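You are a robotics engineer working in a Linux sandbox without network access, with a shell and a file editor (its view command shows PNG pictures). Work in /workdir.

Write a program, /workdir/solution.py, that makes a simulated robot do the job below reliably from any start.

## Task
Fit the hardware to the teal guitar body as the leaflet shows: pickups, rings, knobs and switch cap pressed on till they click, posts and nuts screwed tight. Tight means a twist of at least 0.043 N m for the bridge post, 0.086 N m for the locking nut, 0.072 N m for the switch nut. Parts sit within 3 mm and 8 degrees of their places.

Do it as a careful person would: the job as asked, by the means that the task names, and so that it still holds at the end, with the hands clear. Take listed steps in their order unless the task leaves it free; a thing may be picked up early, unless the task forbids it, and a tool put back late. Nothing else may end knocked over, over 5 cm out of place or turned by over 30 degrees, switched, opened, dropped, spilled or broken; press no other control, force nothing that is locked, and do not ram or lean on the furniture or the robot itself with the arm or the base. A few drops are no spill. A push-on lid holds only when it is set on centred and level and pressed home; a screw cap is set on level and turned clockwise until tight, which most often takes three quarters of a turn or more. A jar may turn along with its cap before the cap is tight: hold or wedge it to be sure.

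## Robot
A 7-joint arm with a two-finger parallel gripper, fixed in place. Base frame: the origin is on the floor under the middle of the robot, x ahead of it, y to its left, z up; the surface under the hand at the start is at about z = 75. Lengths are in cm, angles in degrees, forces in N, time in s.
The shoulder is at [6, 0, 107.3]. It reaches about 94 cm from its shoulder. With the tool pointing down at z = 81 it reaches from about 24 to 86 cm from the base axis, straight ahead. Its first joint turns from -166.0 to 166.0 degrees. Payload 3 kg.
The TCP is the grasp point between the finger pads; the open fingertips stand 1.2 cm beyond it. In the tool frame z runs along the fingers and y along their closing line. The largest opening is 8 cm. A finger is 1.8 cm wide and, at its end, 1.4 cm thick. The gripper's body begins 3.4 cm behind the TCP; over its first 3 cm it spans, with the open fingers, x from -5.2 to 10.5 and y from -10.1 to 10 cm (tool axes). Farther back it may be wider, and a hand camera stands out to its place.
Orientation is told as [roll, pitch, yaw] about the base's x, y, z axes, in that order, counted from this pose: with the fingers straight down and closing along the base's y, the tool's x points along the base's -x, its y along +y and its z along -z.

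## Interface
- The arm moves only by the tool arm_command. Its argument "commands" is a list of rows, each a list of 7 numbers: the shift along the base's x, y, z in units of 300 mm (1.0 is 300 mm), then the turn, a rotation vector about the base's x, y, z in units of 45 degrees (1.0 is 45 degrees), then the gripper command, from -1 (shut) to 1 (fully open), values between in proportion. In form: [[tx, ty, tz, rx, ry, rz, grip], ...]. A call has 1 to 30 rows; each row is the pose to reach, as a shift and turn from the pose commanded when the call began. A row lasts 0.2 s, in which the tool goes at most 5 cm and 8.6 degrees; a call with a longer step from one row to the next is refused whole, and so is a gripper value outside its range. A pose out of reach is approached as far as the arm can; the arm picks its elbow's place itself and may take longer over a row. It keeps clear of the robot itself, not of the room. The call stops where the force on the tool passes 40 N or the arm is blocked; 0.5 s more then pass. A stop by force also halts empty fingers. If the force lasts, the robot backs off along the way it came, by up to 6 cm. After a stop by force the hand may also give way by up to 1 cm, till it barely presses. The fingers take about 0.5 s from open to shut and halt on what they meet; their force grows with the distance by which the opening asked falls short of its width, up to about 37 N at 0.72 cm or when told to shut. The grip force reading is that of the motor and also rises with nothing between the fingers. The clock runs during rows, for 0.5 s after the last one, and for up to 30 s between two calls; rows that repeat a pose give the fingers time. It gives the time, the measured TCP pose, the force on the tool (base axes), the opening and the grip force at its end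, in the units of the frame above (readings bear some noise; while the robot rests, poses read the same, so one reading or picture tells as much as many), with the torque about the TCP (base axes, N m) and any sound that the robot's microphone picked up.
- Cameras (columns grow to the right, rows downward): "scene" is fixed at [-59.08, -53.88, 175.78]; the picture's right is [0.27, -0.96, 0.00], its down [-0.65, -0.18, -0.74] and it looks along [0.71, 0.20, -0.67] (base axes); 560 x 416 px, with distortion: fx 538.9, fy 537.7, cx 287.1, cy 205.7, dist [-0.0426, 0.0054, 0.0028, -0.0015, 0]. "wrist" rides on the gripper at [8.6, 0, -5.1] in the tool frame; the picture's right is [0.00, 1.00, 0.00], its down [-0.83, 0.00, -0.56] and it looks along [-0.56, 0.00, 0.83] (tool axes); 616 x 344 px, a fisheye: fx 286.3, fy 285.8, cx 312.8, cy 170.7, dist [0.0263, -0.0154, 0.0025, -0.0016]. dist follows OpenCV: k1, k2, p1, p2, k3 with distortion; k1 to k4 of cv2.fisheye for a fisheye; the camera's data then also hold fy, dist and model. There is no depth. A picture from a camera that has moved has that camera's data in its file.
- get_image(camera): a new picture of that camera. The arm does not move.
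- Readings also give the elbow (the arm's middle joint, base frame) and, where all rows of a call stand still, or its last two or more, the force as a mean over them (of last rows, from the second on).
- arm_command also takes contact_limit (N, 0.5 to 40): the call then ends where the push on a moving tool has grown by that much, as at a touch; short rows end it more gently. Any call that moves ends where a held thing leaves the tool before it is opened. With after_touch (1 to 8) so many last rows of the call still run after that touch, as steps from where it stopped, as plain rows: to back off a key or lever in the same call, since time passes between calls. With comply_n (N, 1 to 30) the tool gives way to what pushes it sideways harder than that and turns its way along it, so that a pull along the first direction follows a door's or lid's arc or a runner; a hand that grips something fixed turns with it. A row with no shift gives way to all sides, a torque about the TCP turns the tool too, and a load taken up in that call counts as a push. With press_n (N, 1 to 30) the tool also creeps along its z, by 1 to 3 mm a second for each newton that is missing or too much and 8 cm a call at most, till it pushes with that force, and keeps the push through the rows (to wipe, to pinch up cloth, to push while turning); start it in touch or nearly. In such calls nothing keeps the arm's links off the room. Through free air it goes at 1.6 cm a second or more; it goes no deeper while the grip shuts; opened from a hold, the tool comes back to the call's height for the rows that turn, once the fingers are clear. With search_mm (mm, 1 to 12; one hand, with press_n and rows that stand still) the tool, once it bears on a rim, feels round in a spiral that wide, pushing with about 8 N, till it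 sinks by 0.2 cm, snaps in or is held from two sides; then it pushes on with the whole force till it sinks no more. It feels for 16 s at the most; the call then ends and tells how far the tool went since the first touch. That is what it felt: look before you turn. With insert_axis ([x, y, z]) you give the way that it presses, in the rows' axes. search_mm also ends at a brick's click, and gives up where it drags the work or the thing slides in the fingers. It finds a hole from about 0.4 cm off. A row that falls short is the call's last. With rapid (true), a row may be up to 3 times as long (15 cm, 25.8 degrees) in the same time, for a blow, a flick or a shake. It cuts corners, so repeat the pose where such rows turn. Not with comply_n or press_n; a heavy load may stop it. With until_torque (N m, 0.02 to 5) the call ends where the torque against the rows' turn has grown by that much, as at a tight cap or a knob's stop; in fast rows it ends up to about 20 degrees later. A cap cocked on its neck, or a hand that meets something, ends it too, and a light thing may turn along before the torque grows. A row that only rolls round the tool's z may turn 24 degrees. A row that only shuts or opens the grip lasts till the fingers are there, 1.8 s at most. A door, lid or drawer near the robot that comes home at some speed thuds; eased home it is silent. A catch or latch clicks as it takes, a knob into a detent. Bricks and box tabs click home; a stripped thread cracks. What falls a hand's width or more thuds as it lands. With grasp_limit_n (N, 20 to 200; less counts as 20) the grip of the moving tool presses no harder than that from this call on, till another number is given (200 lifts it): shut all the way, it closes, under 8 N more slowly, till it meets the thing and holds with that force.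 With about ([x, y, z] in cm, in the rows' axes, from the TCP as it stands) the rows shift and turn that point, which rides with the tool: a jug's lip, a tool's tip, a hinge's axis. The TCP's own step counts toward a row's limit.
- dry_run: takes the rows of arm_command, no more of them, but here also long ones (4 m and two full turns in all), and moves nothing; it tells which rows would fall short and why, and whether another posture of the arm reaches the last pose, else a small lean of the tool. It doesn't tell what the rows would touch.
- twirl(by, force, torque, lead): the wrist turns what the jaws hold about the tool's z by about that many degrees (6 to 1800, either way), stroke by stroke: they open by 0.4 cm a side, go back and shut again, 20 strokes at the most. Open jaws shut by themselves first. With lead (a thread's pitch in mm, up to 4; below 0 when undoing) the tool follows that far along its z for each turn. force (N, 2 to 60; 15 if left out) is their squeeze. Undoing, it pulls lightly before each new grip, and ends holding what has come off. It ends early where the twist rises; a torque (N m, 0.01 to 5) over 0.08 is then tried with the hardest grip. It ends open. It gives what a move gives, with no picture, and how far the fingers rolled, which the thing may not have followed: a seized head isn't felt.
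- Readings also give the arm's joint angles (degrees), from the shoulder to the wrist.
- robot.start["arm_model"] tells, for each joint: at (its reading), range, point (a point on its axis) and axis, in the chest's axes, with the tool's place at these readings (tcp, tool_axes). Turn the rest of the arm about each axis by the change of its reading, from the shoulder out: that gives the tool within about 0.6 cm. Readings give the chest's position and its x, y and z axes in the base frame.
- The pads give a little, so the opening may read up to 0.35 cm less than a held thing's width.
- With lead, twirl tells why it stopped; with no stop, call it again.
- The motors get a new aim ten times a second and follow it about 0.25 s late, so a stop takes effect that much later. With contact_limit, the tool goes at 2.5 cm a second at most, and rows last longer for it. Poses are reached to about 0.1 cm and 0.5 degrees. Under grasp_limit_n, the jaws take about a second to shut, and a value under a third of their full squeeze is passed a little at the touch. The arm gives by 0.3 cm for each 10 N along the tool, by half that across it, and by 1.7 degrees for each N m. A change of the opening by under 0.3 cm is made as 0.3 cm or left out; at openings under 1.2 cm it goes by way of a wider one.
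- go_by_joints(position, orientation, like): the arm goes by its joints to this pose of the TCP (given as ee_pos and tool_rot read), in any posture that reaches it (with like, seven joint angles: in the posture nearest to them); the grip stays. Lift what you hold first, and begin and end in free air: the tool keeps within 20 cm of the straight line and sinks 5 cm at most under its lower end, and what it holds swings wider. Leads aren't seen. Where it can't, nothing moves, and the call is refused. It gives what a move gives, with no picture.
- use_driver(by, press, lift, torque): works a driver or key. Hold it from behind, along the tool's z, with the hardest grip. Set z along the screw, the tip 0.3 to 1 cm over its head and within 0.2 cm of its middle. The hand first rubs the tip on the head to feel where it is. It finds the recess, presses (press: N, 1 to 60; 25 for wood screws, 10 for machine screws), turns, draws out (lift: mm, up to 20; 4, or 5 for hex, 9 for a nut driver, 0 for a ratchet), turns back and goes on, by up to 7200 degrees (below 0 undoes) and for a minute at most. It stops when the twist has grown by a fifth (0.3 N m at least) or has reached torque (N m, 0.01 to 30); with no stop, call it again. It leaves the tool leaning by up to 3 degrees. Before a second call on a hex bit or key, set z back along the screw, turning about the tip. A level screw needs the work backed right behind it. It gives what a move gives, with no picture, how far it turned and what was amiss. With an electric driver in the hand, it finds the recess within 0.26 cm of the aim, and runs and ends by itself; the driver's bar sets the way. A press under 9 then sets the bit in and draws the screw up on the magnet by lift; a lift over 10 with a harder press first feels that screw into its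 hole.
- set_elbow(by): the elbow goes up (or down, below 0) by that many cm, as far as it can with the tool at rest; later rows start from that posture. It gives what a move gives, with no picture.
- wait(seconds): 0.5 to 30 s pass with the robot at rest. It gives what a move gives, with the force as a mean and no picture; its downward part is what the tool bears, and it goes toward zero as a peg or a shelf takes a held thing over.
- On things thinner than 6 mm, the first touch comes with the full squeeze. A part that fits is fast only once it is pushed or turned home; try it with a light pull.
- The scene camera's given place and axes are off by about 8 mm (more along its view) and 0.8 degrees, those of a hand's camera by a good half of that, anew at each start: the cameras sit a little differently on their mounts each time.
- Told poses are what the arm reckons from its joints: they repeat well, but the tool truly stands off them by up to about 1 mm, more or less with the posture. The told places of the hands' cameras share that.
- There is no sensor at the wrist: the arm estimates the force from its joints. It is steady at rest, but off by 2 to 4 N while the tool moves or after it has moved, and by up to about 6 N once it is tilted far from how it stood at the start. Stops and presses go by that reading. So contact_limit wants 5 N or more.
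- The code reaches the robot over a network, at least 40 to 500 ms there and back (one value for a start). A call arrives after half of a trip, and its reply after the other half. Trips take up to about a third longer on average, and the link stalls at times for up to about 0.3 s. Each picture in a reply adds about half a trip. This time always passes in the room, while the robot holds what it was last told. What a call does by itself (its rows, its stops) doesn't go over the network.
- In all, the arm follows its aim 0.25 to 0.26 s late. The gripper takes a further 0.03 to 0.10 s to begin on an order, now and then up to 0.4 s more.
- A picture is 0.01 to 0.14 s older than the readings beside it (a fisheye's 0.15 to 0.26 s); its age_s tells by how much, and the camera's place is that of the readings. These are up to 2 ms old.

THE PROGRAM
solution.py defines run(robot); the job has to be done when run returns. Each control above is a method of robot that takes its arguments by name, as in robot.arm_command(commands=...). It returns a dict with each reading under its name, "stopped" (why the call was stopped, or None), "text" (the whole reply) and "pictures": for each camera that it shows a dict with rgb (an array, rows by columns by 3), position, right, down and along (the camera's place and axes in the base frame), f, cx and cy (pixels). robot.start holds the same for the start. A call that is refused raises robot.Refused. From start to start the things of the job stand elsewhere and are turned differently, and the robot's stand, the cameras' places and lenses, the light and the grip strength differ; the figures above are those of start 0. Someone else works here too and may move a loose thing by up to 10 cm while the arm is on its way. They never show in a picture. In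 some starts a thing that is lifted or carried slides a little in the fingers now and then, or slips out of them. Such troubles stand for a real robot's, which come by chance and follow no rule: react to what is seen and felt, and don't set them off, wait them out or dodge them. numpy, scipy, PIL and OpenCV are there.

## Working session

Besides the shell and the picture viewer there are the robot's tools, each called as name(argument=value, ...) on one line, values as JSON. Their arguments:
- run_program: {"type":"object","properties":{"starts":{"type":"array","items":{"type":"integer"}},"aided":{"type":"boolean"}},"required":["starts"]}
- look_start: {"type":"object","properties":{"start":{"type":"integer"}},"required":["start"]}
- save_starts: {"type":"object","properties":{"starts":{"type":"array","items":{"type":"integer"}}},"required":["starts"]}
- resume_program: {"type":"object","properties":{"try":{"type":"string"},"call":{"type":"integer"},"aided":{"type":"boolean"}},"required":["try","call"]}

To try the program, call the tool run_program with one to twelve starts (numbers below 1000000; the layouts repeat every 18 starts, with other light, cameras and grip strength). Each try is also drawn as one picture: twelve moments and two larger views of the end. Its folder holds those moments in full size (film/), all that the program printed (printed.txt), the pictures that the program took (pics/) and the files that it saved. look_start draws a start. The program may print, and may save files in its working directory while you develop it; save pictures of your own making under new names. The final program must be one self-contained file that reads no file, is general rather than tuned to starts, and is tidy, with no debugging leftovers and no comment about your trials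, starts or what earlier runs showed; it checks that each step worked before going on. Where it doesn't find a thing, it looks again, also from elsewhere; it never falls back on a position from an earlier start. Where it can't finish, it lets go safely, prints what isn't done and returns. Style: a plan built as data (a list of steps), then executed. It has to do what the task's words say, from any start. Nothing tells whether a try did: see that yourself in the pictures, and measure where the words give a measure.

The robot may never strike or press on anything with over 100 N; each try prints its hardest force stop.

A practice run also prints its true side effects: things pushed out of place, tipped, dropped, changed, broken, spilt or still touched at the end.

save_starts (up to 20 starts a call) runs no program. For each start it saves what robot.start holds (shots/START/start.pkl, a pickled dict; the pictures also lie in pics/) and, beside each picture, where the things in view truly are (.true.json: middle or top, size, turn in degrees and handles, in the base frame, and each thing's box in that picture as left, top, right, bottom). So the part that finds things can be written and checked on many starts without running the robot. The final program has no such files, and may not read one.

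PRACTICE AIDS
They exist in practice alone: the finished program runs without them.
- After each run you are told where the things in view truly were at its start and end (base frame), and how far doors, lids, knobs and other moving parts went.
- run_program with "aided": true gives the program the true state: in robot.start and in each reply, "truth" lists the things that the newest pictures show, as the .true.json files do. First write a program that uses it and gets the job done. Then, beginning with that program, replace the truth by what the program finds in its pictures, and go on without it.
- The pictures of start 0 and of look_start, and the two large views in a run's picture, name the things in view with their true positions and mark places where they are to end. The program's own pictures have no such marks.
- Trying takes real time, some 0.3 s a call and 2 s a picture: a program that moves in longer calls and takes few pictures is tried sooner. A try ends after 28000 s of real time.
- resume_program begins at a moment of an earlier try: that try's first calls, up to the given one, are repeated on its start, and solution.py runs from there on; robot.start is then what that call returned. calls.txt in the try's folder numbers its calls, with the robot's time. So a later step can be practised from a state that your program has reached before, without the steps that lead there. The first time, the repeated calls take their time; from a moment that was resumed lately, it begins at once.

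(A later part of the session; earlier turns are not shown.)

```bash
cd /workdir; cat src/10_geometry.py src/20_camera.py src/30_arm.py src/35_relief.py
```

```text
"""Fits the hardware to the teal guitar body, in the order of the leaflet.

Lengths are in cm, angles in degrees, forces in N. A pose of the tool is [x, y, z, roll, pitch, yaw].
The body's frame has its origin on the top face, x toward the neck and y toward the knobs.
"""
import copy
import functools
import itertools
from typing import NamedTuple

import cv2
import numpy as np
from scipy.optimize import least_squares
from scipy.spatial.transform import Rotation

X, Y, Z = np.eye(3)
FINGERS_DOWN = np.diag([-1.0, 1.0, -1.0])


class Trouble(Exception):
    """A step did not go as it should."""


# ---------------------------------------------------------------- geometry

def unit(v):
    return v / (np.linalg.norm(v, axis=-1, keepdims=True) + 1e-12)


def turn(axis, degrees):
    return Rotation.from_rotvec(unit(np.asarray(axis, float)) * degrees, degrees=True).as_matrix()


def angle_between(a, b):
    return np.degrees(np.arccos(np.clip(unit(a) @ unit(b), -1, 1)))


def turned_up(direction):
    """A turn that brings this direction of a part to the top."""
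    return turn(np.cross(direction, Z) if abs(direction[2]) < 0.999 else Y, angle_between(direction, Z))


def heading(v):
    return np.degrees(np.arctan2(v[1], v[0]))


def wrap(degrees, period=360):
    return (degrees + period / 2) % period - period / 2


def grid(*axes):
    return np.array(list(itertools.product(*axes)), float)


def disc_of_spots(centre, radius, step):
    """Level spots round a centre, the nearest first."""
    offsets = grid(*[np.arange(-radius, radius + step / 2, step)] * 2, [0])
    distances = np.linalg.norm(offsets, axis=1)
    return centre + offsets[np.argsort(distances)[:(distances <= radius).sum()]]


class Frame:
    """A place p with axes R (columns)."""

    def __init__(self, p=(0, 0, 0), R=np.eye(3)):
        self.p, self.R = np.array(p, float), np.array(R, float)

    def __call__(self, points):
        return np.asarray(points, float) @ self.R.T + self.p

    def __matmul__(self, other):
        return Frame(self(other.p), self.R @ other.R)

    def local(self, points):
        return (np.asarray(points, float) - self.p) @ self.R

    @property
    def inverse(self):
        return Frame(-self.p @ self.R, self.R.T)

    @property
    def up(self):
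        return self.R[:, 2]

    @property
    def yaw(self):
        return heading(self.R[:, 0])


def level_frame(x, y, z, yaw):
    return Frame((x, y, z), turn(Z, yaw))


def tool_frame(pose):
    return Frame(pose[:3], Rotation.from_euler("xyz", pose[3:], degrees=True).as_matrix() @ FINGERS_DOWN)


def tool_pose(frame):
    return np.r_[frame.p, Rotation.from_matrix(frame.R @ FINGERS_DOWN).as_euler("xyz", degrees=True)]


def shifted(pose, shift):
    return pose + np.r_[shift, 0, 0, 0]


# ---------------------------------------------------------------- cameras

class View:
    """A picture with its camera. The frame's axes are the picture's right, down and along."""

    def __init__(self, data):
        u, _, v = np.linalg.svd(np.array([data["right"], data["down"], data["along"]], float).T)
        self.frame = Frame(data["position"], u @ v)
        self.focal = np.array([data["f"], data.get("fy", data["f"])])
        self.centre = np.array([data["cx"], data["cy"]])
        self.dist = np.array(data.get("dist", np.zeros(5)), float)
        self.fisheye = data.get("model") == "fisheye"
        self.rgb = data["rgb"]
        self.usable = np.ones(self.rgb.shape[:2], np.float32)

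    def moved(self, frame):
        view = copy.copy(self)
        view.frame = frame
        return view

    def corrected(self, mount_error):
        return self.moved(self.frame @ mount_error)

    def project(self, points):
        q, k = self.frame.local(points), self.dist
        if self.fisheye:
            r = np.hypot(q[..., 0], q[..., 1]) + 1e-12
            t = np.minimum(np.arctan2(r, q[..., 2]), 1.6)
            s = t * t
            scale = t * (1 + s * (k[0] + s * (k[1] + s * (k[2] + s * k[3])))) / r
            return q[..., :2] * scale[..., None] * self.focal + self.centre
        x, y = q[..., 0] / q[..., 2], q[..., 1] / q[..., 2]
        s = x * x + y * y
        gain = 1 + s * (k[0] + s * (k[1] + s * k[4]))
        bent = [x * gain + 2 * k[2] * x * y + k[3] * (s + 2 * x * x),
                y * gain + 2 * k[3] * x * y + k[2] * (s + 2 * y * y)]
        return np.stack(bent, -1) * self.focal + self.centre


def sample(image, pixels):
    """The image's values at these pixels, zero outside it."""
    flat = np.asarray(pixels, np.float32).reshape(-1, 2)
    padded = np.pad(flat, ((0, -len(flat) % 1024), (0, 0))).reshape(-1, 1024, 2)
    values = cv2.remap(image, padded, None, cv2.INTER_LINEAR)
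    return values.reshape(-1, *image.shape[2:])[:len(flat)].reshape(*pixels.shape[:-1], *image.shape[2:])


def unblocked(view, tool, opening, load=None):
    """The part of a picture of the hand's camera that shows neither the fingers, their load nor the lens's dark rim."""
    height, width = view.usable.shape
    columns, rows = np.meshgrid(np.arange(width), np.arange(height))
    mask = (np.hypot(columns - view.centre[0], rows - view.centre[1]) < 1.03 * view.focal[0]).astype(np.float32)
    for side in (1, -1):
        for low, high, thick in ((-1.0, 1.2, 1.6), (-3.6, -0.8, 3.0)):
            corners = tool(grid((-1.2, 1.2), side * (opening / 2 + np.array([-0.2, thick])), (low, high)))
            cv2.fillConvexPoly(mask, cv2.convexHull(view.project(corners).astype(np.int32)), 0)
    if load is not None:
        corners = tool(load[::5, None] + grid(*[(-0.3, 0.3)] * 3)).reshape(-1, 3)
        cv2.fillConvexPoly(mask, cv2.convexHull(view.project(corners).astype(np.int32)), 0)
    return mask


# ---------------------------------------------------------------- the arm

TIP, PAD = 1.2, 0.9
WIDE_OPEN = 8.0
MISHAPS = ("left the tool", "passed its limit", "blocked", "hold nothing")


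def finger_points(opening):
    """Points on the outside of the fingers, in the tool's frame."""
    points = [grid(np.linspace(-PAD, PAD, 5), opening / 2 + np.linspace(0, 1.4, 5), [TIP])]
    for z in (0.8, 0.4, -0.1, -0.7, -1.4, -2.2):
        points.append(grid((-PAD, 0, PAD), opening / 2 + np.linspace(0, max(1.4, 0.82 - 0.83 * z), 3), [z]))
    points = np.vstack(points)
    return np.vstack([points, points * [1, -1, 1]])


PALM_POINTS = np.vstack([
    grid([-2.2, 0, 2.2], np.linspace(-10.1, 10.1, 13), [-3.5]),
    grid([-3.0, 3.0], np.linspace(-10.1, 10.1, 9), [-6.5, -10]),
    grid([-5.2], [-2.5, 0, 2.5], [-4.4, -8]),
    grid([5, 7, 8.7, 10.4], [-2.2, 0, 2.2], [-4.3]),
    grid([11.5], [-2.2, 0, 2.2], [-6.5]),
    [[6 * np.cos(a), 6 * np.sin(a), z] for a in np.arange(8) * np.pi / 4 for z in (-12, -17, -24)]])


def line(start, end, step=4.0, angle_step=7.5):
    """The rows from one pose to another."""
    change = end - start
    count = max(1, int(np.ceil(max(np.linalg.norm(change[:3]) / step, np.abs(change[3:]).sum() / angle_step))))
    return [start + change * (i + 1) / count for i in range(count)]


class Arm:
    def __init__(self, robot):
        self.robot = robot
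        start = robot.start
        self.model = {key: np.array(value, float) for key, value in start["arm_model"].items()}
        self.chest = Frame(start["chest position"], np.array(start["chest axes"]).T)
        self.shoulder = self.chest(self.model["point"][0])
        self.opening = WIDE_OPEN
        self.clicked = False
        self.note(start)

    def note(self, reply):
        self.reply = reply
        self.pose = np.r_[reply["ee_pos"], reply["tool_rot"]]
        self.joints = np.array(reply["joint angles"], float)
        self.pose[5] = self.unwound(self.pose, self.joints)
        self.width = reply["grip_width"]
        self.stopped = reply["stopped"]
        self.clicked |= any(text.startswith("heard:") and ("click" in text or "snap" in text) for text in reply["text"].splitlines())
        if self.stopped and any(words in self.stopped for words in MISHAPS):
            raise Trouble(self.stopped)

    @property
    def tool(self):
        return tool_frame(self.pose)

    def forward(self, joints):
        """The tool's frame and each joint's point and axis at these joint angles."""
        moved, points, axes = self.chest, [], []
        for point, axis, change in zip(self.model["point"], self.model["axis"], joints - self.model["at"]):
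            points.append(moved(point))
            axes.append(moved.R @ axis)
            R = cv2.Rodrigues(axis * np.radians(change))[0]
            moved = moved @ Frame(point - R @ point, R)
        return moved @ Frame(self.model["tcp"], self.model["tool_axes"].T), np.array(points), np.array(axes)

    def posture(self, pose):
        """The pose with a yaw that the arm can take, and the joint angles there; None out of reach.

        The elbow is up, and swung to the left the more the nearer the hand is, where the arm would else lock.
        """
        goal = tool_frame(pose)
        away = (goal(-20.7 * Z) - self.shoulder) * [1, 1, 0]
        left = np.cross(Z, unit(away))
        swing = np.interp(np.linalg.norm(away), (22, 27, 33, 68), (26, 22, 14, 0))
        low, high = self.model["range"].T + [[4, 4, 4, 36, 20, 6, 10], [-4, -4, -4, -0.5, -20, -6, -10]]
        joints = [heading(away), 25, 0, 130, 0, 30, heading(away) - pose[5]] + min(swing, 18) * np.array([6, 0, -5, 0, 4, 0, -3])
        for _ in range(25):
            tool, points, axes = self.forward(joints)
            error = np.r_[goal.p - tool.p, 30 * cv2.Rodrigues(goal.R @ tool.R.T)[0].ravel(),
                          swing - (points[3] - self.shoulder) @ left]
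            if np.linalg.norm(error) < 0.2:
                middle = (low[6] + high[6]) / 2
                joints[6] = middle + wrap(joints[6] - middle)
                if (joints < low).any() or (joints > high).any():
                    return None
                return np.r_[pose[:5], self.unwound(pose, joints)], joints
            elbow = np.cross(axes, points[3] - points) @ left * (np.arange(7) < 3)
            jacobian = np.c_[np.cross(axes, tool.p - points), 30 * axes, elbow].T
            step = np.degrees(jacobian.T @ np.linalg.solve(jacobian @ jacobian.T + np.eye(7), error))
            joints += step * min(1, 30 / np.abs(step).max())
        return None

    def unwound(self, pose, joints):
        """The pose's yaw within the one turn that the last joint can make."""
        near = heading(pose[:3] - self.shoulder) - joints[6]
        return near + wrap(pose[5] - near)

    def command(self, rows, **options):
        grip = self.opening / 4 - 1
        self.note(self.robot.arm_command(commands=[[*map(float, row), grip] for row in rows], **options))

    def follow(self, path, **options):
        """Runs through the poses, one a row. Tells whether it got through without a stop."""
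        path = list(path)
        while path:
            path = line(self.pose, path[0], 4.8, 8.4) + path[1:]
            start, rows = self.tool, []
            while path and len(rows) < 30:
                frame = tool_frame(path[0])
                spin = Rotation.from_matrix(frame.R @ start.R.T).as_rotvec(degrees=True)
                if np.linalg.norm(spin) > 170:
                    break
                rows.append(np.r_[(frame.p - start.p) / 30, spin / 45])
                last = path.pop(0)
            self.command(rows, **options)
            if self.stopped or np.abs(self.pose - last).max() > 4:
                return False
        return True

    def move(self, pose, step=4.0, **options):
        return self.follow(line(self.pose, pose, step), **options)

    def swing_to(self, pose, joints):
        """Goes by the joints. Tells whether it got there."""
        try:
            self.note(self.robot.go_by_joints(position=pose[:3].tolist(), like=joints.tolist(),
                                              orientation=wrap(pose[3:]).tolist()))
        except self.robot.Refused:
            return False
        return not self.stopped

    def settle(self, pose):
        """Takes out what is left of the error in reaching a pose."""
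        for _ in range(3):
            error = np.abs(pose - self.pose)
            if error[:2].max() < 0.04 and error[2] < 0.07 and error[3:].max() < 0.4:
                break
            self.follow(line(self.pose, pose) + [pose])

    def shift(self, shift, step=1.0, **options):
        return self.move(shifted(self.pose, shift), step, **options)

    def touch(self, depth):
        """Goes down by this much at most, till two touches agree. Tells whether it stands on something."""
        goal, last = shifted(self.pose, -depth * Z), np.inf
        for step in (0.16, 0.08, 0.08, 0.08, 0.08):
            if self.move(goal, step, contact_limit=5):
                return False
            if last - self.pose[2] < 0.06:
                break
            last = self.pose[2]
        return True

    def rest(self, rows=2, **options):
        self.command([np.zeros(6)] * rows, **options)

    def twirl(self, **options):
        """Tells whether it ended tight. Else an elbow that has crept up meanwhile is put back."""
        elbow = self.reply["elbow"][2]
        self.note(self.robot.twirl(**options))
        self.opening = self.width
        if self.stopped and "twist" in self.stopped:
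            return True
        if self.reply["elbow"][2] > elbow + 0.7:
            self.note(self.robot.set_elbow(by=elbow - self.reply["elbow"][2]))
        return False

    def jaws(self, opening, **options):
        self.opening = float(np.clip(opening, 0, WIDE_OPEN))
        self.rest(**options)
        return self.width


# ---------------------------------------------------------------- keeping clear of things

class Relief:
    """The height of what stands on the table, on a grid in a level frame."""
    CELL = 0.1
    CORNER = np.array([-62.0, -56.0])
    SHAPE = (640, 1240)

    def __init__(self, frame, floor):
        self.frame, self.floor = frame, floor
        self.heights = np.full(self.SHAPE, floor, np.float32)
        self.grown = {}

    def cells(self, points):
        cells = np.rint((self.frame.local(points)[..., :2] - self.CORNER) / self.CELL).astype(int)
        return np.clip(cells[..., 1], 0, self.SHAPE[0] - 1), np.clip(cells[..., 0], 0, self.SHAPE[1] - 1)

    def add_prism(self, outline):
        corners = np.stack(self.cells(outline)[::-1], -1).astype(np.int32)
        left, top, width, length = cv2.boundingRect(corners)
        part = self.heights[top:top + length, left:left + width]
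        np.maximum(part, cv2.fillPoly(np.zeros_like(part), [corners], outline[:, 2].max(), offset=(-left, -top)), out=part)

    def add_hollow(self, outline):
        cv2.fillPoly(self.heights, [np.stack(self.cells(outline)[::-1], -1).astype(np.int32)], outline[0, 2])

    def add_points(self, points):
        for shift in grid((-0.08, 0, 0.08), (-0.08, 0, 0.08), [0]):
            np.maximum.at(self.heights, self.cells(points + shift), points[:, 2])

    def height(self, points, margin=0.0):
        """The highest thing within a margin of each point; with a margin below zero, the lowest."""
        if margin not in self.grown:
            disk = cv2.getStructuringElement(cv2.MORPH_ELLIPSE, (2 * round(abs(margin) / self.CELL) + 1,) * 2)
            self.grown[margin] = (cv2.dilate if margin > 0 else cv2.erode)(self.heights, disk)
        return self.grown[margin][self.cells(points)]

    def gap(self, points, margin=0.0):
        """How far a set of points stays above everything."""
        return (points[..., 2] - self.height(points, margin)).min(-1)


def outside_of_hand(arm, load):
    return np.vstack([PALM_POINTS, finger_points(arm.width)[::3]] + ([] if load is None else [load[::3]]))


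def route(arm, goal, relief, load, extra_height):
    """A clear way to above a pose, as low as may be: the pose to rise to, then the postures to swing through."""
    hand = outside_of_hand(arm, load)

    def clear(start, end):
        for t in np.linspace(0, 1, 3 + int(np.abs(end - start).max() / 5)):
            points = arm.forward(start + (end - start) * t)[0](hand)
            if min(relief.gap(points, 1.4) - 1.0, points[:, 2].min() - relief.floor - 4.5) < extra_height:
                return False
        return True

    def risen(pose):
        tool, points, axes = arm.forward(arm.joints)
        jacobian = np.c_[np.cross(axes, tool.p - points), 30 * axes].T
        wanted = np.r_[pose[:3] - arm.pose[:3], 0, 0, 0]
        return arm.joints + np.degrees(jacobian.T @ np.linalg.solve(jacobian @ jacobian.T + 4 * np.eye(6), wanted))

    for height in np.arange(min(arm.pose[2], goal[2]), relief.floor + 40):
        first, last = (np.r_[pose[:2], max(pose[2], height), pose[3:]] for pose in (arm.pose, goal))
        halfway = (first + last) / 2
        halfway[:3] = arm.shoulder + unit((halfway[:3] - arm.shoulder) * [1, 1, 0]) * 48
        halfway[2] = max(first[2], last[2])
        for poses in ([last], [halfway, last]):
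            stops = [arm.posture(pose) for pose in poses]
            if all(stops):
                joints = [risen(first)] + [stop[1] for stop in stops]
                if all(clear(a, b) for a, b in zip(joints, joints[1:])):
                    return first, stops
    raise Trouble("there is no clear way for the hand")


def travel(arm, goal, relief, load=None):
    """Takes the hand to a pose, over everything. load holds the points of what it carries."""
    for extra_height in (0, 2, 5):
        first, stops = route(arm, goal, relief, load, extra_height)
        if first[2] > arm.pose[2] + 0.1:
            arm.move(first, 1.5)
        elif first[2] > arm.pose[2] - 0.1:
            arm.stopped = None
        if not arm.stopped and all(arm.swing_to(*stop) for stop in stops):
            goal = np.r_[goal[:5], stops[-1][0][5]]
            if goal[2] > arm.pose[2] - 0.3 or arm.move(goal, 1.5):
                return goal
        if arm.stopped:
            break
    raise Trouble(f"the hand did not get there: {arm.stopped}")


def viewpoint(arm, lens, relief, load, target, distance, zenith, azimuth):
    """A pose from which the hand's camera sees the target from that side, or None.

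    lens is a view whose frame is the camera's mount on the tool.
    """
    place = target + distance * turn(Z, azimuth) @ turn(Y, zenith) @ Z
    if relief.gap(np.linspace(target, place, 40)[2:]) < 0 and relief.height(target) < target[2]:
        return None
    angles = grid((0, -20, 20), (-20, -10, 0, 10, 20, 30), azimuth + 180 + np.arange(-90, 91, 22.5))
    axes = Rotation.from_euler("xyz", angles, degrees=True).as_matrix() @ FINGERS_DOWN
    tcps = place - axes @ lens.frame.p
    pixels = lens.project(np.einsum("nij,ni->nj", axes, target - tcps)) / lens.centre
    off = np.linalg.norm((pixels - [1, 0.8]) / [0.4, 0.45], axis=1)
    cost = off + np.abs(angles[:, :2]) @ [0.03, 0.02] + np.abs(wrap(angles[:, 2] - arm.pose[5])) / 150
    hand = outside_of_hand(arm, load)
    for i in np.argsort(cost):
        points = Frame(tcps[i], axes[i])(hand)
        if off[i] < 1 and relief.gap(points, 1.4) > 1.1 and points[:, 2].min() > relief.floor + 4.6:
            found = arm.posture(np.r_[tcps[i], angles[i]])
            if found and found[1][3] < 169:
                return found[0]
    return None
```

```bash
cd /workdir; cat src/40_shapes.py src/50_body.py src/55_bench.py
```

```text
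# ---------------------------------------------------------------- the shapes of the parts

AIR, CHROME, CREAM, MIRROR, BLACK, GOLD, ORANGE, INLAY, HOLE, PIP = range(10)


def bar(material, width, length, corner, low, high, x=0.0, y=0.0):
    return material, width, length, corner, low, high, x, y


def disc(material, diameter, low, high, x=0.0, y=0.0):
    return bar(material, diameter, diameter, diameter / 2, low, high, x, y)


def spread_directions(count):
    z = 1 - (2 * np.arange(count) + 1) / count
    angle = np.arange(count) * np.pi * (3 - np.sqrt(5))
    return np.c_[np.sqrt(1 - z * z) * np.cos(angle), np.sqrt(1 - z * z) * np.sin(angle), z]


SIGHT_LINES = spread_directions(200)


class Shape:
    """A part built of upright bars and discs, each overwriting the earlier ones. Its origin is its middle, z is up.

    rests holds the directions of the part that can point up when it lies on a level top.
    """
    VOXEL = 0.05

    def __init__(self, name, size, rests, pieces):
        self.name, self.size, self.rests, self.pieces = name, np.array(size), unit(np.array(rests, float)), pieces
        self.round = size[0] == size[1]
        self.radius = np.linalg.norm(size) / 2
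        self.pitch = 0.1 + 0.04 * self.radius

    def material(self, x, y, z):
        found = np.zeros(np.broadcast(x, y, z).shape, np.int8)
        z = z + self.size[2] / 2
        for material, width, length, corner, low, high, at_x, at_y in self.pieces:
            beyond = np.hypot(np.maximum(np.abs(x - at_x) - width / 2 + corner, 0),
                              np.maximum(np.abs(y - at_y) - length / 2 + corner, 0))
            found[(beyond <= corner + 1e-6) & (z >= low) & (z <= high)] = material
        return found

    def voxels(self):
        """The part as small cubes, and their outer faces: place, normal and material of each."""
        axes = [np.arange(-size / 2 - self.VOXEL / 2, size / 2 + self.VOXEL, self.VOXEL) for size in self.size]
        voxels = self.material(*np.ix_(*axes))
        faces = []
        for axis, sign in itertools.product(range(3), (1, -1)):
            index = np.nonzero((voxels != AIR) & (np.roll(voxels, -sign, axis) == AIR))
            normals = np.tile(sign * np.eye(3)[axis], (len(index[0]), 1))
            places = np.stack([values[i] for values, i in zip(axes, index)], -1) + normals * self.VOXEL / 2
            faces.append(np.c_[places, normals, voxels[index]])
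        return voxels, np.vstack(faces)

    def outline(self):
        """For each sight line: spots on the edges of the part and of its marks, then the stretch that each stands for."""
        faces, count = self.voxels()[1], int(40 + 12 * self.radius)
        marks = faces[np.isin(faces[:, 6], (HOLE, INLAY)) & (faces[:, 5] != 0)]
        outlines = []
        for sight in SIGHT_LINES:
            edges = np.vstack([self.edges(some[:, :3], sight) for some in (faces, marks[marks[:, 5] * sight[2] > 0.4])])
            chosen = edges[np.linspace(0, len(edges), count, endpoint=False).astype(int)]
            outlines.append(np.vstack([chosen[:, :3], chosen[:, 3:] * len(edges) / count]))
        return np.array(outlines, np.float32)

    def edges(self, places, sight):
        """Those of the places that lie on their outline, each with the step to the next."""
        plane = turned_up(sight)[:2]
        columns, rows = np.rint((places @ plane.T + self.radius) / self.VOXEL + 3).astype(int).T
        seen = np.zeros((int(2 * self.radius / self.VOXEL) + 7,) * 2, np.int32)
        seen[rows, columns] = np.arange(len(places)) + 1
        filled = cv2.morphologyEx(np.uint8(seen > 0), cv2.MORPH_CLOSE, np.ones((3, 3), np.uint8))
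        edges = [np.zeros((0, 6))]
        for loop in cv2.findContours(filled, cv2.RETR_LIST, cv2.CHAIN_APPROX_NONE)[0]:
            index, steps = seen[loop[:, 0, 1], loop[:, 0, 0]], (np.roll(loop, -3, 0) - np.roll(loop, 3, 0))[:, 0] / 6
            edges.append(np.c_[places[index - 1], steps @ plane * self.VOXEL][index > 0])
        return np.vstack(edges)

    @functools.cache
    def skin(self, coarseness=1):
        """Spots of the surface: places, normals, the area that each shows along each sight line, and materials."""
        voxels, faces = self.voxels()
        outward = (faces[:, :2] * faces[:, 3:5]).sum(1) >= 0
        keys = np.c_[np.floor(faces[:, :3] / (self.pitch * coarseness) + 1e-3), faces[:, 5:], outward]
        _, group, counts = np.unique(keys, axis=0, return_inverse=True, return_counts=True)
        sums = np.stack([np.bincount(group.ravel(), column) for column in faces.T], -1)
        places, normals = sums[:, :3] / counts[:, None], unit(sums[:, 3:6])
        shown = np.tile(np.linalg.norm(sums[:, 3:6], axis=1) * self.VOXEL ** 2, (len(SIGHT_LINES), 1))
        for step in (0.15, 0.3, 0.5, 0.75, 1.0):
            ahead = places + 0.05 * normals + step * SIGHT_LINES[:, None]
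            index = np.clip(np.rint((ahead + self.size / 2) / self.VOXEL + 0.5).astype(int), 0, np.array(voxels.shape) - 1)
            shown *= (voxels[tuple(np.moveaxis(index, -1, 0))] == AIR) | (SIGHT_LINES @ normals.T < 0.1)
        return (*(a.astype(np.float32) for a in (places, normals, shown)), np.rint(sums[:, 6] / counts).astype(int))

    def nearest_rest(self, ups):
        """For directions of the part that point up: how far each is from the nearest of its rests, and that rest."""
        if self.round:
            ups = np.c_[np.hypot(ups[:, 0], ups[:, 1]), 0 * ups[:, 1], ups[:, 2]]
        alike = ups @ self.rests.T
        return np.degrees(np.arccos(alike.max(1).clip(-1, 1))), self.rests[alike.argmax(1)]

    @property
    def reversible(self):
        """Whether the part is the same upside down."""
        return all(piece[4] == 0 and piece[5] == self.size[2] for piece in self.pieces)

    def upright(self, frame):
        return (abs(frame.up[2]) if self.reversible else frame.up[2]) > np.cos(np.radians(1))

    @property
    def points(self):
        return self.skin()[0]


ENDS, SIDES = [Z, -Z], [X, -X]
POLES = [(x, y) for x in (-0.95, 0.95) for y in np.arange(-2.5, 2.6)]
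POST = Shape("bridge post", (1.8, 1.8, 2.0), [Z, turn(Y, 37) @ Z, turn(Y, 125) @ Z], [
    disc(CHROME, 0.5, 0, 0.5), disc(CHROME, 1.8, 0.5, 1.0), disc(CHROME, 0.4, 1.0, 2.0)])
TAILPIECE = Shape("tailpiece", (1.8, 10.0, 1.1), ENDS + SIDES, [
    bar(CHROME, 1.8, 10, 0.9, 0, 1.05), bar(CHROME, 1.7, 9.9, 0.85, 1.05, 1.1),
    *(disc(HOLE, 0.6, 0, 1.1, 0, y) for y in (-4.1, 4.1))])
LOCKING_NUT = Shape("locking nut", (1.6, 1.6, 1.2), ENDS + [X], [
    disc(BLACK, 1.6, 0, 1.2), disc(HOLE, 0.7, 0, 0.1)])
BRIDGE = Shape("bridge", (1.3, 8.7, 1.3), ENDS + SIDES, [
    bar(CHROME, 1.3, 8.7, 0.65, 0, 0.9), bar(CHROME, 1.2, 8.6, 0.6, 0.9, 1.0), bar(BLACK, 0.85, 6.2, 0, 0.9, 1.0),
    *(disc(HOLE, 0.45, 0.9, 1.0, 0, y) for y in (-3.7, 3.7)),
    *(bar(INLAY, 0.3, 0.85, 0, 1.0, 1.3, 0.2 * (i % 3 - 1), 1.04 * (i - 2.5)) for i in range(6))])
CHROME_PICKUP = Shape("chrome pickup", (3.8, 7.0, 2.2), ENDS + SIDES + [Y, -Y], [
    bar(CHROME, 3.8, 7, 0.3, 0, 2.15), bar(CHROME, 3.7, 6.9, 0.3, 2.15, 2.2),
    *(disc(HOLE, 0.5, 2.1, 2.2, *pole) for pole in POLES)])
BLACK_PICKUP = Shape("black pickup", (3.8, 7.0, 2.2), ENDS + SIDES + [Y, -Y], [
    bar(BLACK, 3.8, 7, 0.3, 0, 1.0), *(bar(BLACK, 1.9, 6.9, 0.95, 1.0, 2.2, x) for x in (-0.95, 0.95)),
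    *(disc(PIP, 0.5, 2.1, 2.2, *pole) for pole in POLES)])
RING = Shape("pickup ring", (4.6, 9.0, 0.7), ENDS, [bar(CREAM, 4.6, 9, 0.2, 0, 0.7), bar(AIR, 3.9, 7.1, 0.3, 0, 0.7)])
PLATE = Shape("switch plate", (3.4, 3.4, 0.2), ENDS, [disc(CREAM, 3.4, 0, 0.2), disc(AIR, 1.3, 0, 0.2)])
SWITCH_NUT = Shape("switch nut", (1.8, 1.8, 0.7), ENDS + [X], [disc(CHROME, 1.8, 0, 0.7), disc(AIR, 1.3, 0, 0.7)])
CAP = Shape("switch cap", (1.1, 1.1, 1.6), [Z, X], [
    *(disc(ORANGE, np.interp(z, (0, 0.7, 1.25, 1.45, 1.55), (0.8, 1.08, 1.1, 0.95, 0.7)), z, z + 0.05)
      for z in np.arange(0, 1.6, 0.05)), disc(HOLE, 0.4, 0, 0.1)])
KNOB = Shape("knob", (2.5, 2.5, 1.4), ENDS + [X], [
    *(disc(GOLD, diameter, 0, high) for diameter, high in ((2.5, 0.6), (2.4, 1.1), (2.3, 1.3), (2.15, 1.4))),
    disc(INLAY, 1.5, 1.3, 1.4), disc(HOLE, 0.62, 0, 0.1)])


# ---------------------------------------------------------------- the body, and the hand's camera checked against it

TABLE_ABOUT = 75.0
BODY_THICKNESS = 4.2
BODY_OUTLINE = np.array([
    (-18.6, -9.6), (-19.4, -7.5), (-19.4, -4.8), (-18.8, -3.0), (-17.8, -1.3), (-17.6, 0.2), (-17.8, 2.2), (-19.0, 4.2),
    (-19.2, 7.2), (-18.7, 8.7), (-17.4, 10.6), (-14.5, 13.2), (-12.4, 14.1), (-10.3, 14.5), (-5.3, 14.0), (-2.8, 13.2),
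    (4.6, 9.7), (6.8, 9.5), (8.2, 9.7), (11.6, 10.9), (14.2, 11.2), (17.7, 11.0), (18.8, 10.4), (18.8, 9.7), (17.3, 7.5),
    (16.8, 6.2), (16.8, 5.0), (17.7, 3.1), (20.0, 3.0), (20.1, -3.0), (21.7, -6.5), (21.8, -8.0), (21.4, -9.4),
    (18.7, -11.6), (16.2, -12.4), (13.5, -12.4), (10.4, -11.6), (6.8, -9.9), (4.8, -9.8), (2.6, -10.4), (-2.4, -13.1),
    (-4.4, -13.8), (-7.2, -14.3), (-10.6, -14.4), (-13.4, -13.9), (-15.7, -12.9), (-17.0, -11.8)])
BRIDGE_CAVITY, NECK_CAVITY = 1.0, 10.8
CAVITY = (4.09, 7.3, 0.0)
BETWEEN_CAVITIES = ((BRIDGE_CAVITY + NECK_CAVITY) / 2, 0, 0)


def tealness(rgb):
    rgb = rgb.astype(np.float32)
    return (rgb[..., 1] + rgb[..., 2] - 2 * rgb[..., 0]) / (rgb.sum(-1) + 13)


def body_template(yaw, cell):
    """Positive where the body's top is teal, negative in its cavities and round it."""
    size = int(54 / cell) | 1
    corners = np.array([(-1, -1), (1, -1), (1, 1), (-1, 1)]) / 2
    holes = [corners * CAVITY[:2] + (x, 0) for x in (BRIDGE_CAVITY, NECK_CAVITY)] + [corners * (5, 5.7) + (17.1, 0)]
    image = np.zeros((size, size), np.float32)
    shapes = [(BODY_OUTLINE * 1.15, -0.7), (BODY_OUTLINE, 1)] + [(hole, -2) for hole in holes]
    for outline, value in shapes:
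        cv2.fillPoly(image, [np.rint(outline @ turn(Z, yaw)[:2, :2].T / cell + size // 2).astype(np.int32)], value)
    return image / np.maximum(image, 0).sum()


def find_body(views, near=None):
    """The body's frame to about a centimetre, and the share of its top that shows there."""
    z = TABLE_ABOUT + BODY_THICKNESS
    if near is None:
        cell, xs, ys, yaws = 1.0, np.arange(-30, 125), np.arange(-110, 110), np.arange(0, 360, 5)
    else:
        cell, yaws = 0.25, near.yaw + np.arange(-8, 8.1)
        xs, ys = (np.arange(-33, 33, cell) + middle for middle in near.p[:2])
    points = np.stack(np.broadcast_arrays(xs[None], ys[:, None], z), -1)
    teal = np.max([sample((tealness(view.rgb) > 0.2) * view.usable, view.project(points)) for view in views], 0)
    best = (-1, None)
    for yaw in yaws:
        template = body_template(yaw, cell)
        _, share, _, (column, row) = cv2.minMaxLoc(cv2.matchTemplate(teal, template, cv2.TM_CCORR))
        if share > best[0]:
            best = share, level_frame(*points[row + len(template) // 2, column + len(template) // 2], yaw)
    return best[1], best[0]


def rim_points(view, body, blocks):
    """Points where the teal ends round the cavities, with their outward normals.

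    blocks holds for each cavity's x the boxes (width, length, height) that stand there.
    """
    spots = np.array([(side, t) for side in (-1, 1) for t in np.linspace(-0.83, 0.83, 14)] +
                     [(t, side) for side in (-1, 1) for t in np.linspace(-0.7, 0.7, 8)])
    outward = np.c_[np.trunc(spots), np.zeros(len(spots))]
    eye = body.local(view.frame.p)
    points = []
    for x, boxes in blocks.items():
        edges = np.array([np.c_[spots * (w / 2, l / 2) + (x, 0), np.full(len(spots), z)]
                          for w, l, h in boxes for z in (0, h)])
        on_top = eye + (edges - eye) * eye[2] / (eye[2] - edges[..., 2:])
        points.append(edges[(on_top * outward).sum(-1).argmax(0), np.arange(len(spots))])
    return np.vstack(points), np.tile(outward, (len(blocks), 1))


def teal_edges(view, points, outward, reach):
    """Where the picture turns teal, within reach pixels of these points: which are found, their pixels, normals."""
    pixels = view.project(points)
    along = unit(view.project(points + 0.05 * np.cross(outward, Z)) - pixels)
    normal = along[:, ::-1] * [-1, 1]
    normal *= np.sign(((view.project(points + 0.05 * outward) - pixels) * normal).sum(1, keepdims=True))
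    offsets = np.arange(-reach - 3, reach + 3.1, 0.5)
    across = pixels[:, None] + normal[:, None] * offsets[:, None]
    image = view.rgb.astype(np.float32)
    colours = np.mean([sample(image, across + along[:, None] * k) for k in range(-2, 3)], 0)
    teal = tealness(colours)
    rise = teal[:, 8:] - teal[:, :-8]
    found = (rise.max(1) > 0.35) & (sample(view.usable, across).min(1) > 0.99)
    index, rows = rise.argmax(1) + 4, np.arange(len(points))[:, None]
    for _ in range(2):
        found &= (index >= 6) & (index < len(offsets) - 6)
        index = np.clip(index, 6, len(offsets) - 7)
        window = colours[rows, index[:, None] + np.arange(-6, 7)]
        inner, step = window[:, :2].mean(1), window[:, -2:].mean(1) - window[:, :2].mean(1)
        share = np.einsum("nkc,nc->nk", window[:, 2:-2] - inner[:, None], step) / ((step ** 2).sum(1)[:, None] + 1)
        edge = offsets[index] + (4.5 - share.sum(1)) / 2
        index = np.rint((edge - offsets[0]) * 2).astype(int)
    return found, pixels + normal * edge[:, None], normal


PLACE, PLACE_AND_MOUNT, ALL_UNKNOWNS = 3, 9, 10


def fit_rims(views, body, blocks, free=PLACE):
    """Fits the body's place to the rims and, as far as they are free, the error of the camera's mount and the height.

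    Gives the body's frame, the mount's error and how many rim points agree.
    """
    state = np.r_[body.p[:2], body.yaw, np.zeros(6), body.p[2]]

    def unpack(values):
        x, y, yaw, *mount, z = np.r_[values, state[free:]]
        return level_frame(x, y, z, yaw), Frame(mount[:3], Rotation.from_rotvec(mount[3:], True).as_matrix())

    def errors(values):
        frame, mount_error = unpack(values)
        return np.concatenate([((view.corrected(mount_error).project(frame(points)) - pixels) * normals).sum(1)
                               for view, (points, pixels, normals) in zip(views, matches)])

    for reach in (14, 12, 8, 4, 3, 3):
        frame, mount_error = unpack(state[:free])
        matches = []
        for view in views:
            camera = view.corrected(mount_error)
            seen = find_body([camera], frame)[0] if free == ALL_UNKNOWNS and reach == 14 else frame
            points, outward = rim_points(camera, seen, blocks)
            found, pixels, normals = teal_edges(camera, seen(points), outward @ seen.R.T, reach)
            matches.append((points[found], pixels[found], normals[found]))
        if sum(len(points) for points, _, _ in matches) < 20:
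            return body, Frame(), 0
        state[:free] = least_squares(errors, state[:free], loss="cauchy", f_scale=reach / 8).x
    return *unpack(state[:free]), int((np.abs(errors(state[:free])) < 0.6).sum())


# ---------------------------------------------------------------- the racks, the leaflet and the table's edge

RACK = np.array([16.4, 28.0])
RACK_HEIGHT = 1.1
LEAFLET = np.array([42.0, 30.0])
LEAFLET_LEAN = 30.0
CORNERS = np.array([(-1, -1), (1, -1), (1, 1), (-1, 1)]) / 2


def from_above(view, frame, xs, ys):
    """The picture laid out on a level plane: its colours, and where they are known."""
    points = frame(np.stack(np.broadcast_arrays(xs[None], ys[:, None], 0), -1))
    pixels = view.project(points)
    steep = unit(view.frame.p - points)[..., 2] > 0.45
    return sample(view.rgb, pixels).astype(np.float32), sample(view.usable, pixels) * steep > 0.99


def find_lines(views, frame, reach, lines, strength, cell):
    """The frame near this one in which the pictures show these edges best, and how plainly they do.

    An edge is (the axis that it crosses, its middle, its length). strength(before, after) rates a step of colour.
    """
    xs, ys = (np.arange(-half, half, cell) for half in np.add(reach[:2], 3) + np.abs([
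        middle + side * length / 2 * np.eye(2)[1 - axis] for axis, middle, length in lines for side in (1, -1)]).max(0))
    layers = [from_above(view, frame, xs, ys) for view in views]
    layers = [np.dstack([np.log(rgb + 10), known]).astype(np.float32) for rgb, known in layers]
    centre = np.array([len(xs), len(ys)]) / 2
    shifts = [np.arange(-half, half + 0.01, cell) for half in reach[:2]]

    def best_shift(yaw):
        warp = cv2.getRotationMatrix2D(centre, yaw, 1)
        turned = [cv2.warpAffine(layer, warp, (len(xs), len(ys))) for layer in layers]
        total = 0
        for axis in {line[0] for line in lines}:
            rated = 0
            for layer in turned:
                smooth = cv2.blur(layer, (1, 17) if axis == 0 else (17, 1))
                before, after = (np.roll(smooth, step, 1 - axis) for step in (1, -1))
                rated += strength(before[..., :3], after[..., :3]) * (before[..., 3] * after[..., 3] > 0.99)
            for _, middle, length in (line for line in lines if line[0] == axis):
                summed = cv2.blur(rated, (1, int(length / cell))[::1 - 2 * axis]) * length
                places = np.stack(np.meshgrid(*shifts), -1) + middle - (xs[0], ys[0])
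                total += sample(summed, places / cell)
        row, column = np.unravel_index(total.argmax(), total.shape)
        found = frame @ level_frame(0, 0, 0, yaw) @ Frame((shifts[0][column], shifts[1][row], 0))
        return total.max() / sum(line[2] for line in lines), yaw, found

    _, yaw, _ = max(best_shift(yaw) for yaw in np.arange(-reach[2], reach[2] + 0.1))
    plainness, _, found = max(best_shift(yaw + change) for change in np.arange(-0.6, 0.7, 0.3))
    return found, plainness


def colour_step(before, after):
    return np.minimum(np.linalg.norm(after - before, axis=-1) / 0.25, 1)


def end_of_wood(before, after):
    warmth = np.array([before[..., 0] - before[..., 2], after[..., 0] - after[..., 2]])
    return np.minimum(np.abs(warmth[0] - warmth[1]) / 0.35, 1) * (warmth.min(0) > -0.2)


def find_rack(views, body, side):
    """The top of the rack at the tail (side -1) or at the neck (side 1)."""
    lines = [(axis, sign * RACK / 2 * np.eye(2)[axis], RACK[1 - axis]) for axis in (0, 1) for sign in (1, -1)]
    near = body @ Frame((33.5 * side, -1, RACK_HEIGHT - BODY_THICKNESS))
    return find_lines(views, near, (9, 9, 16), lines, colour_step, 0.12)


def find_table_edge(views, body):
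    near = body @ Frame((0, 20, -BODY_THICKNESS))
    return find_lines(views, near, (0, 6, 6), [(1, (0, 0), 96)], end_of_wood, 0.25)


def find_leaflet(views, body):
    """The middle of the leaflet's lower edge, with y up the sheet."""
    near = body @ Frame((2, -17, -BODY_THICKNESS))
    foot, plainness = find_lines(views, near, (0, 4, 6), [(1, (0, 0), 44)], end_of_wood, 0.25)
    sheet = foot @ Frame(R=turn(Z, 180) @ turn(X, 90 - LEAFLET_LEAN))
    sides = [(0, (side * LEAFLET[0] / 2, 4), 7) for side in (1, -1)]
    return find_lines(views, sheet, (9, 0, 0), sides, end_of_wood, 0.25)[0], plainness
```

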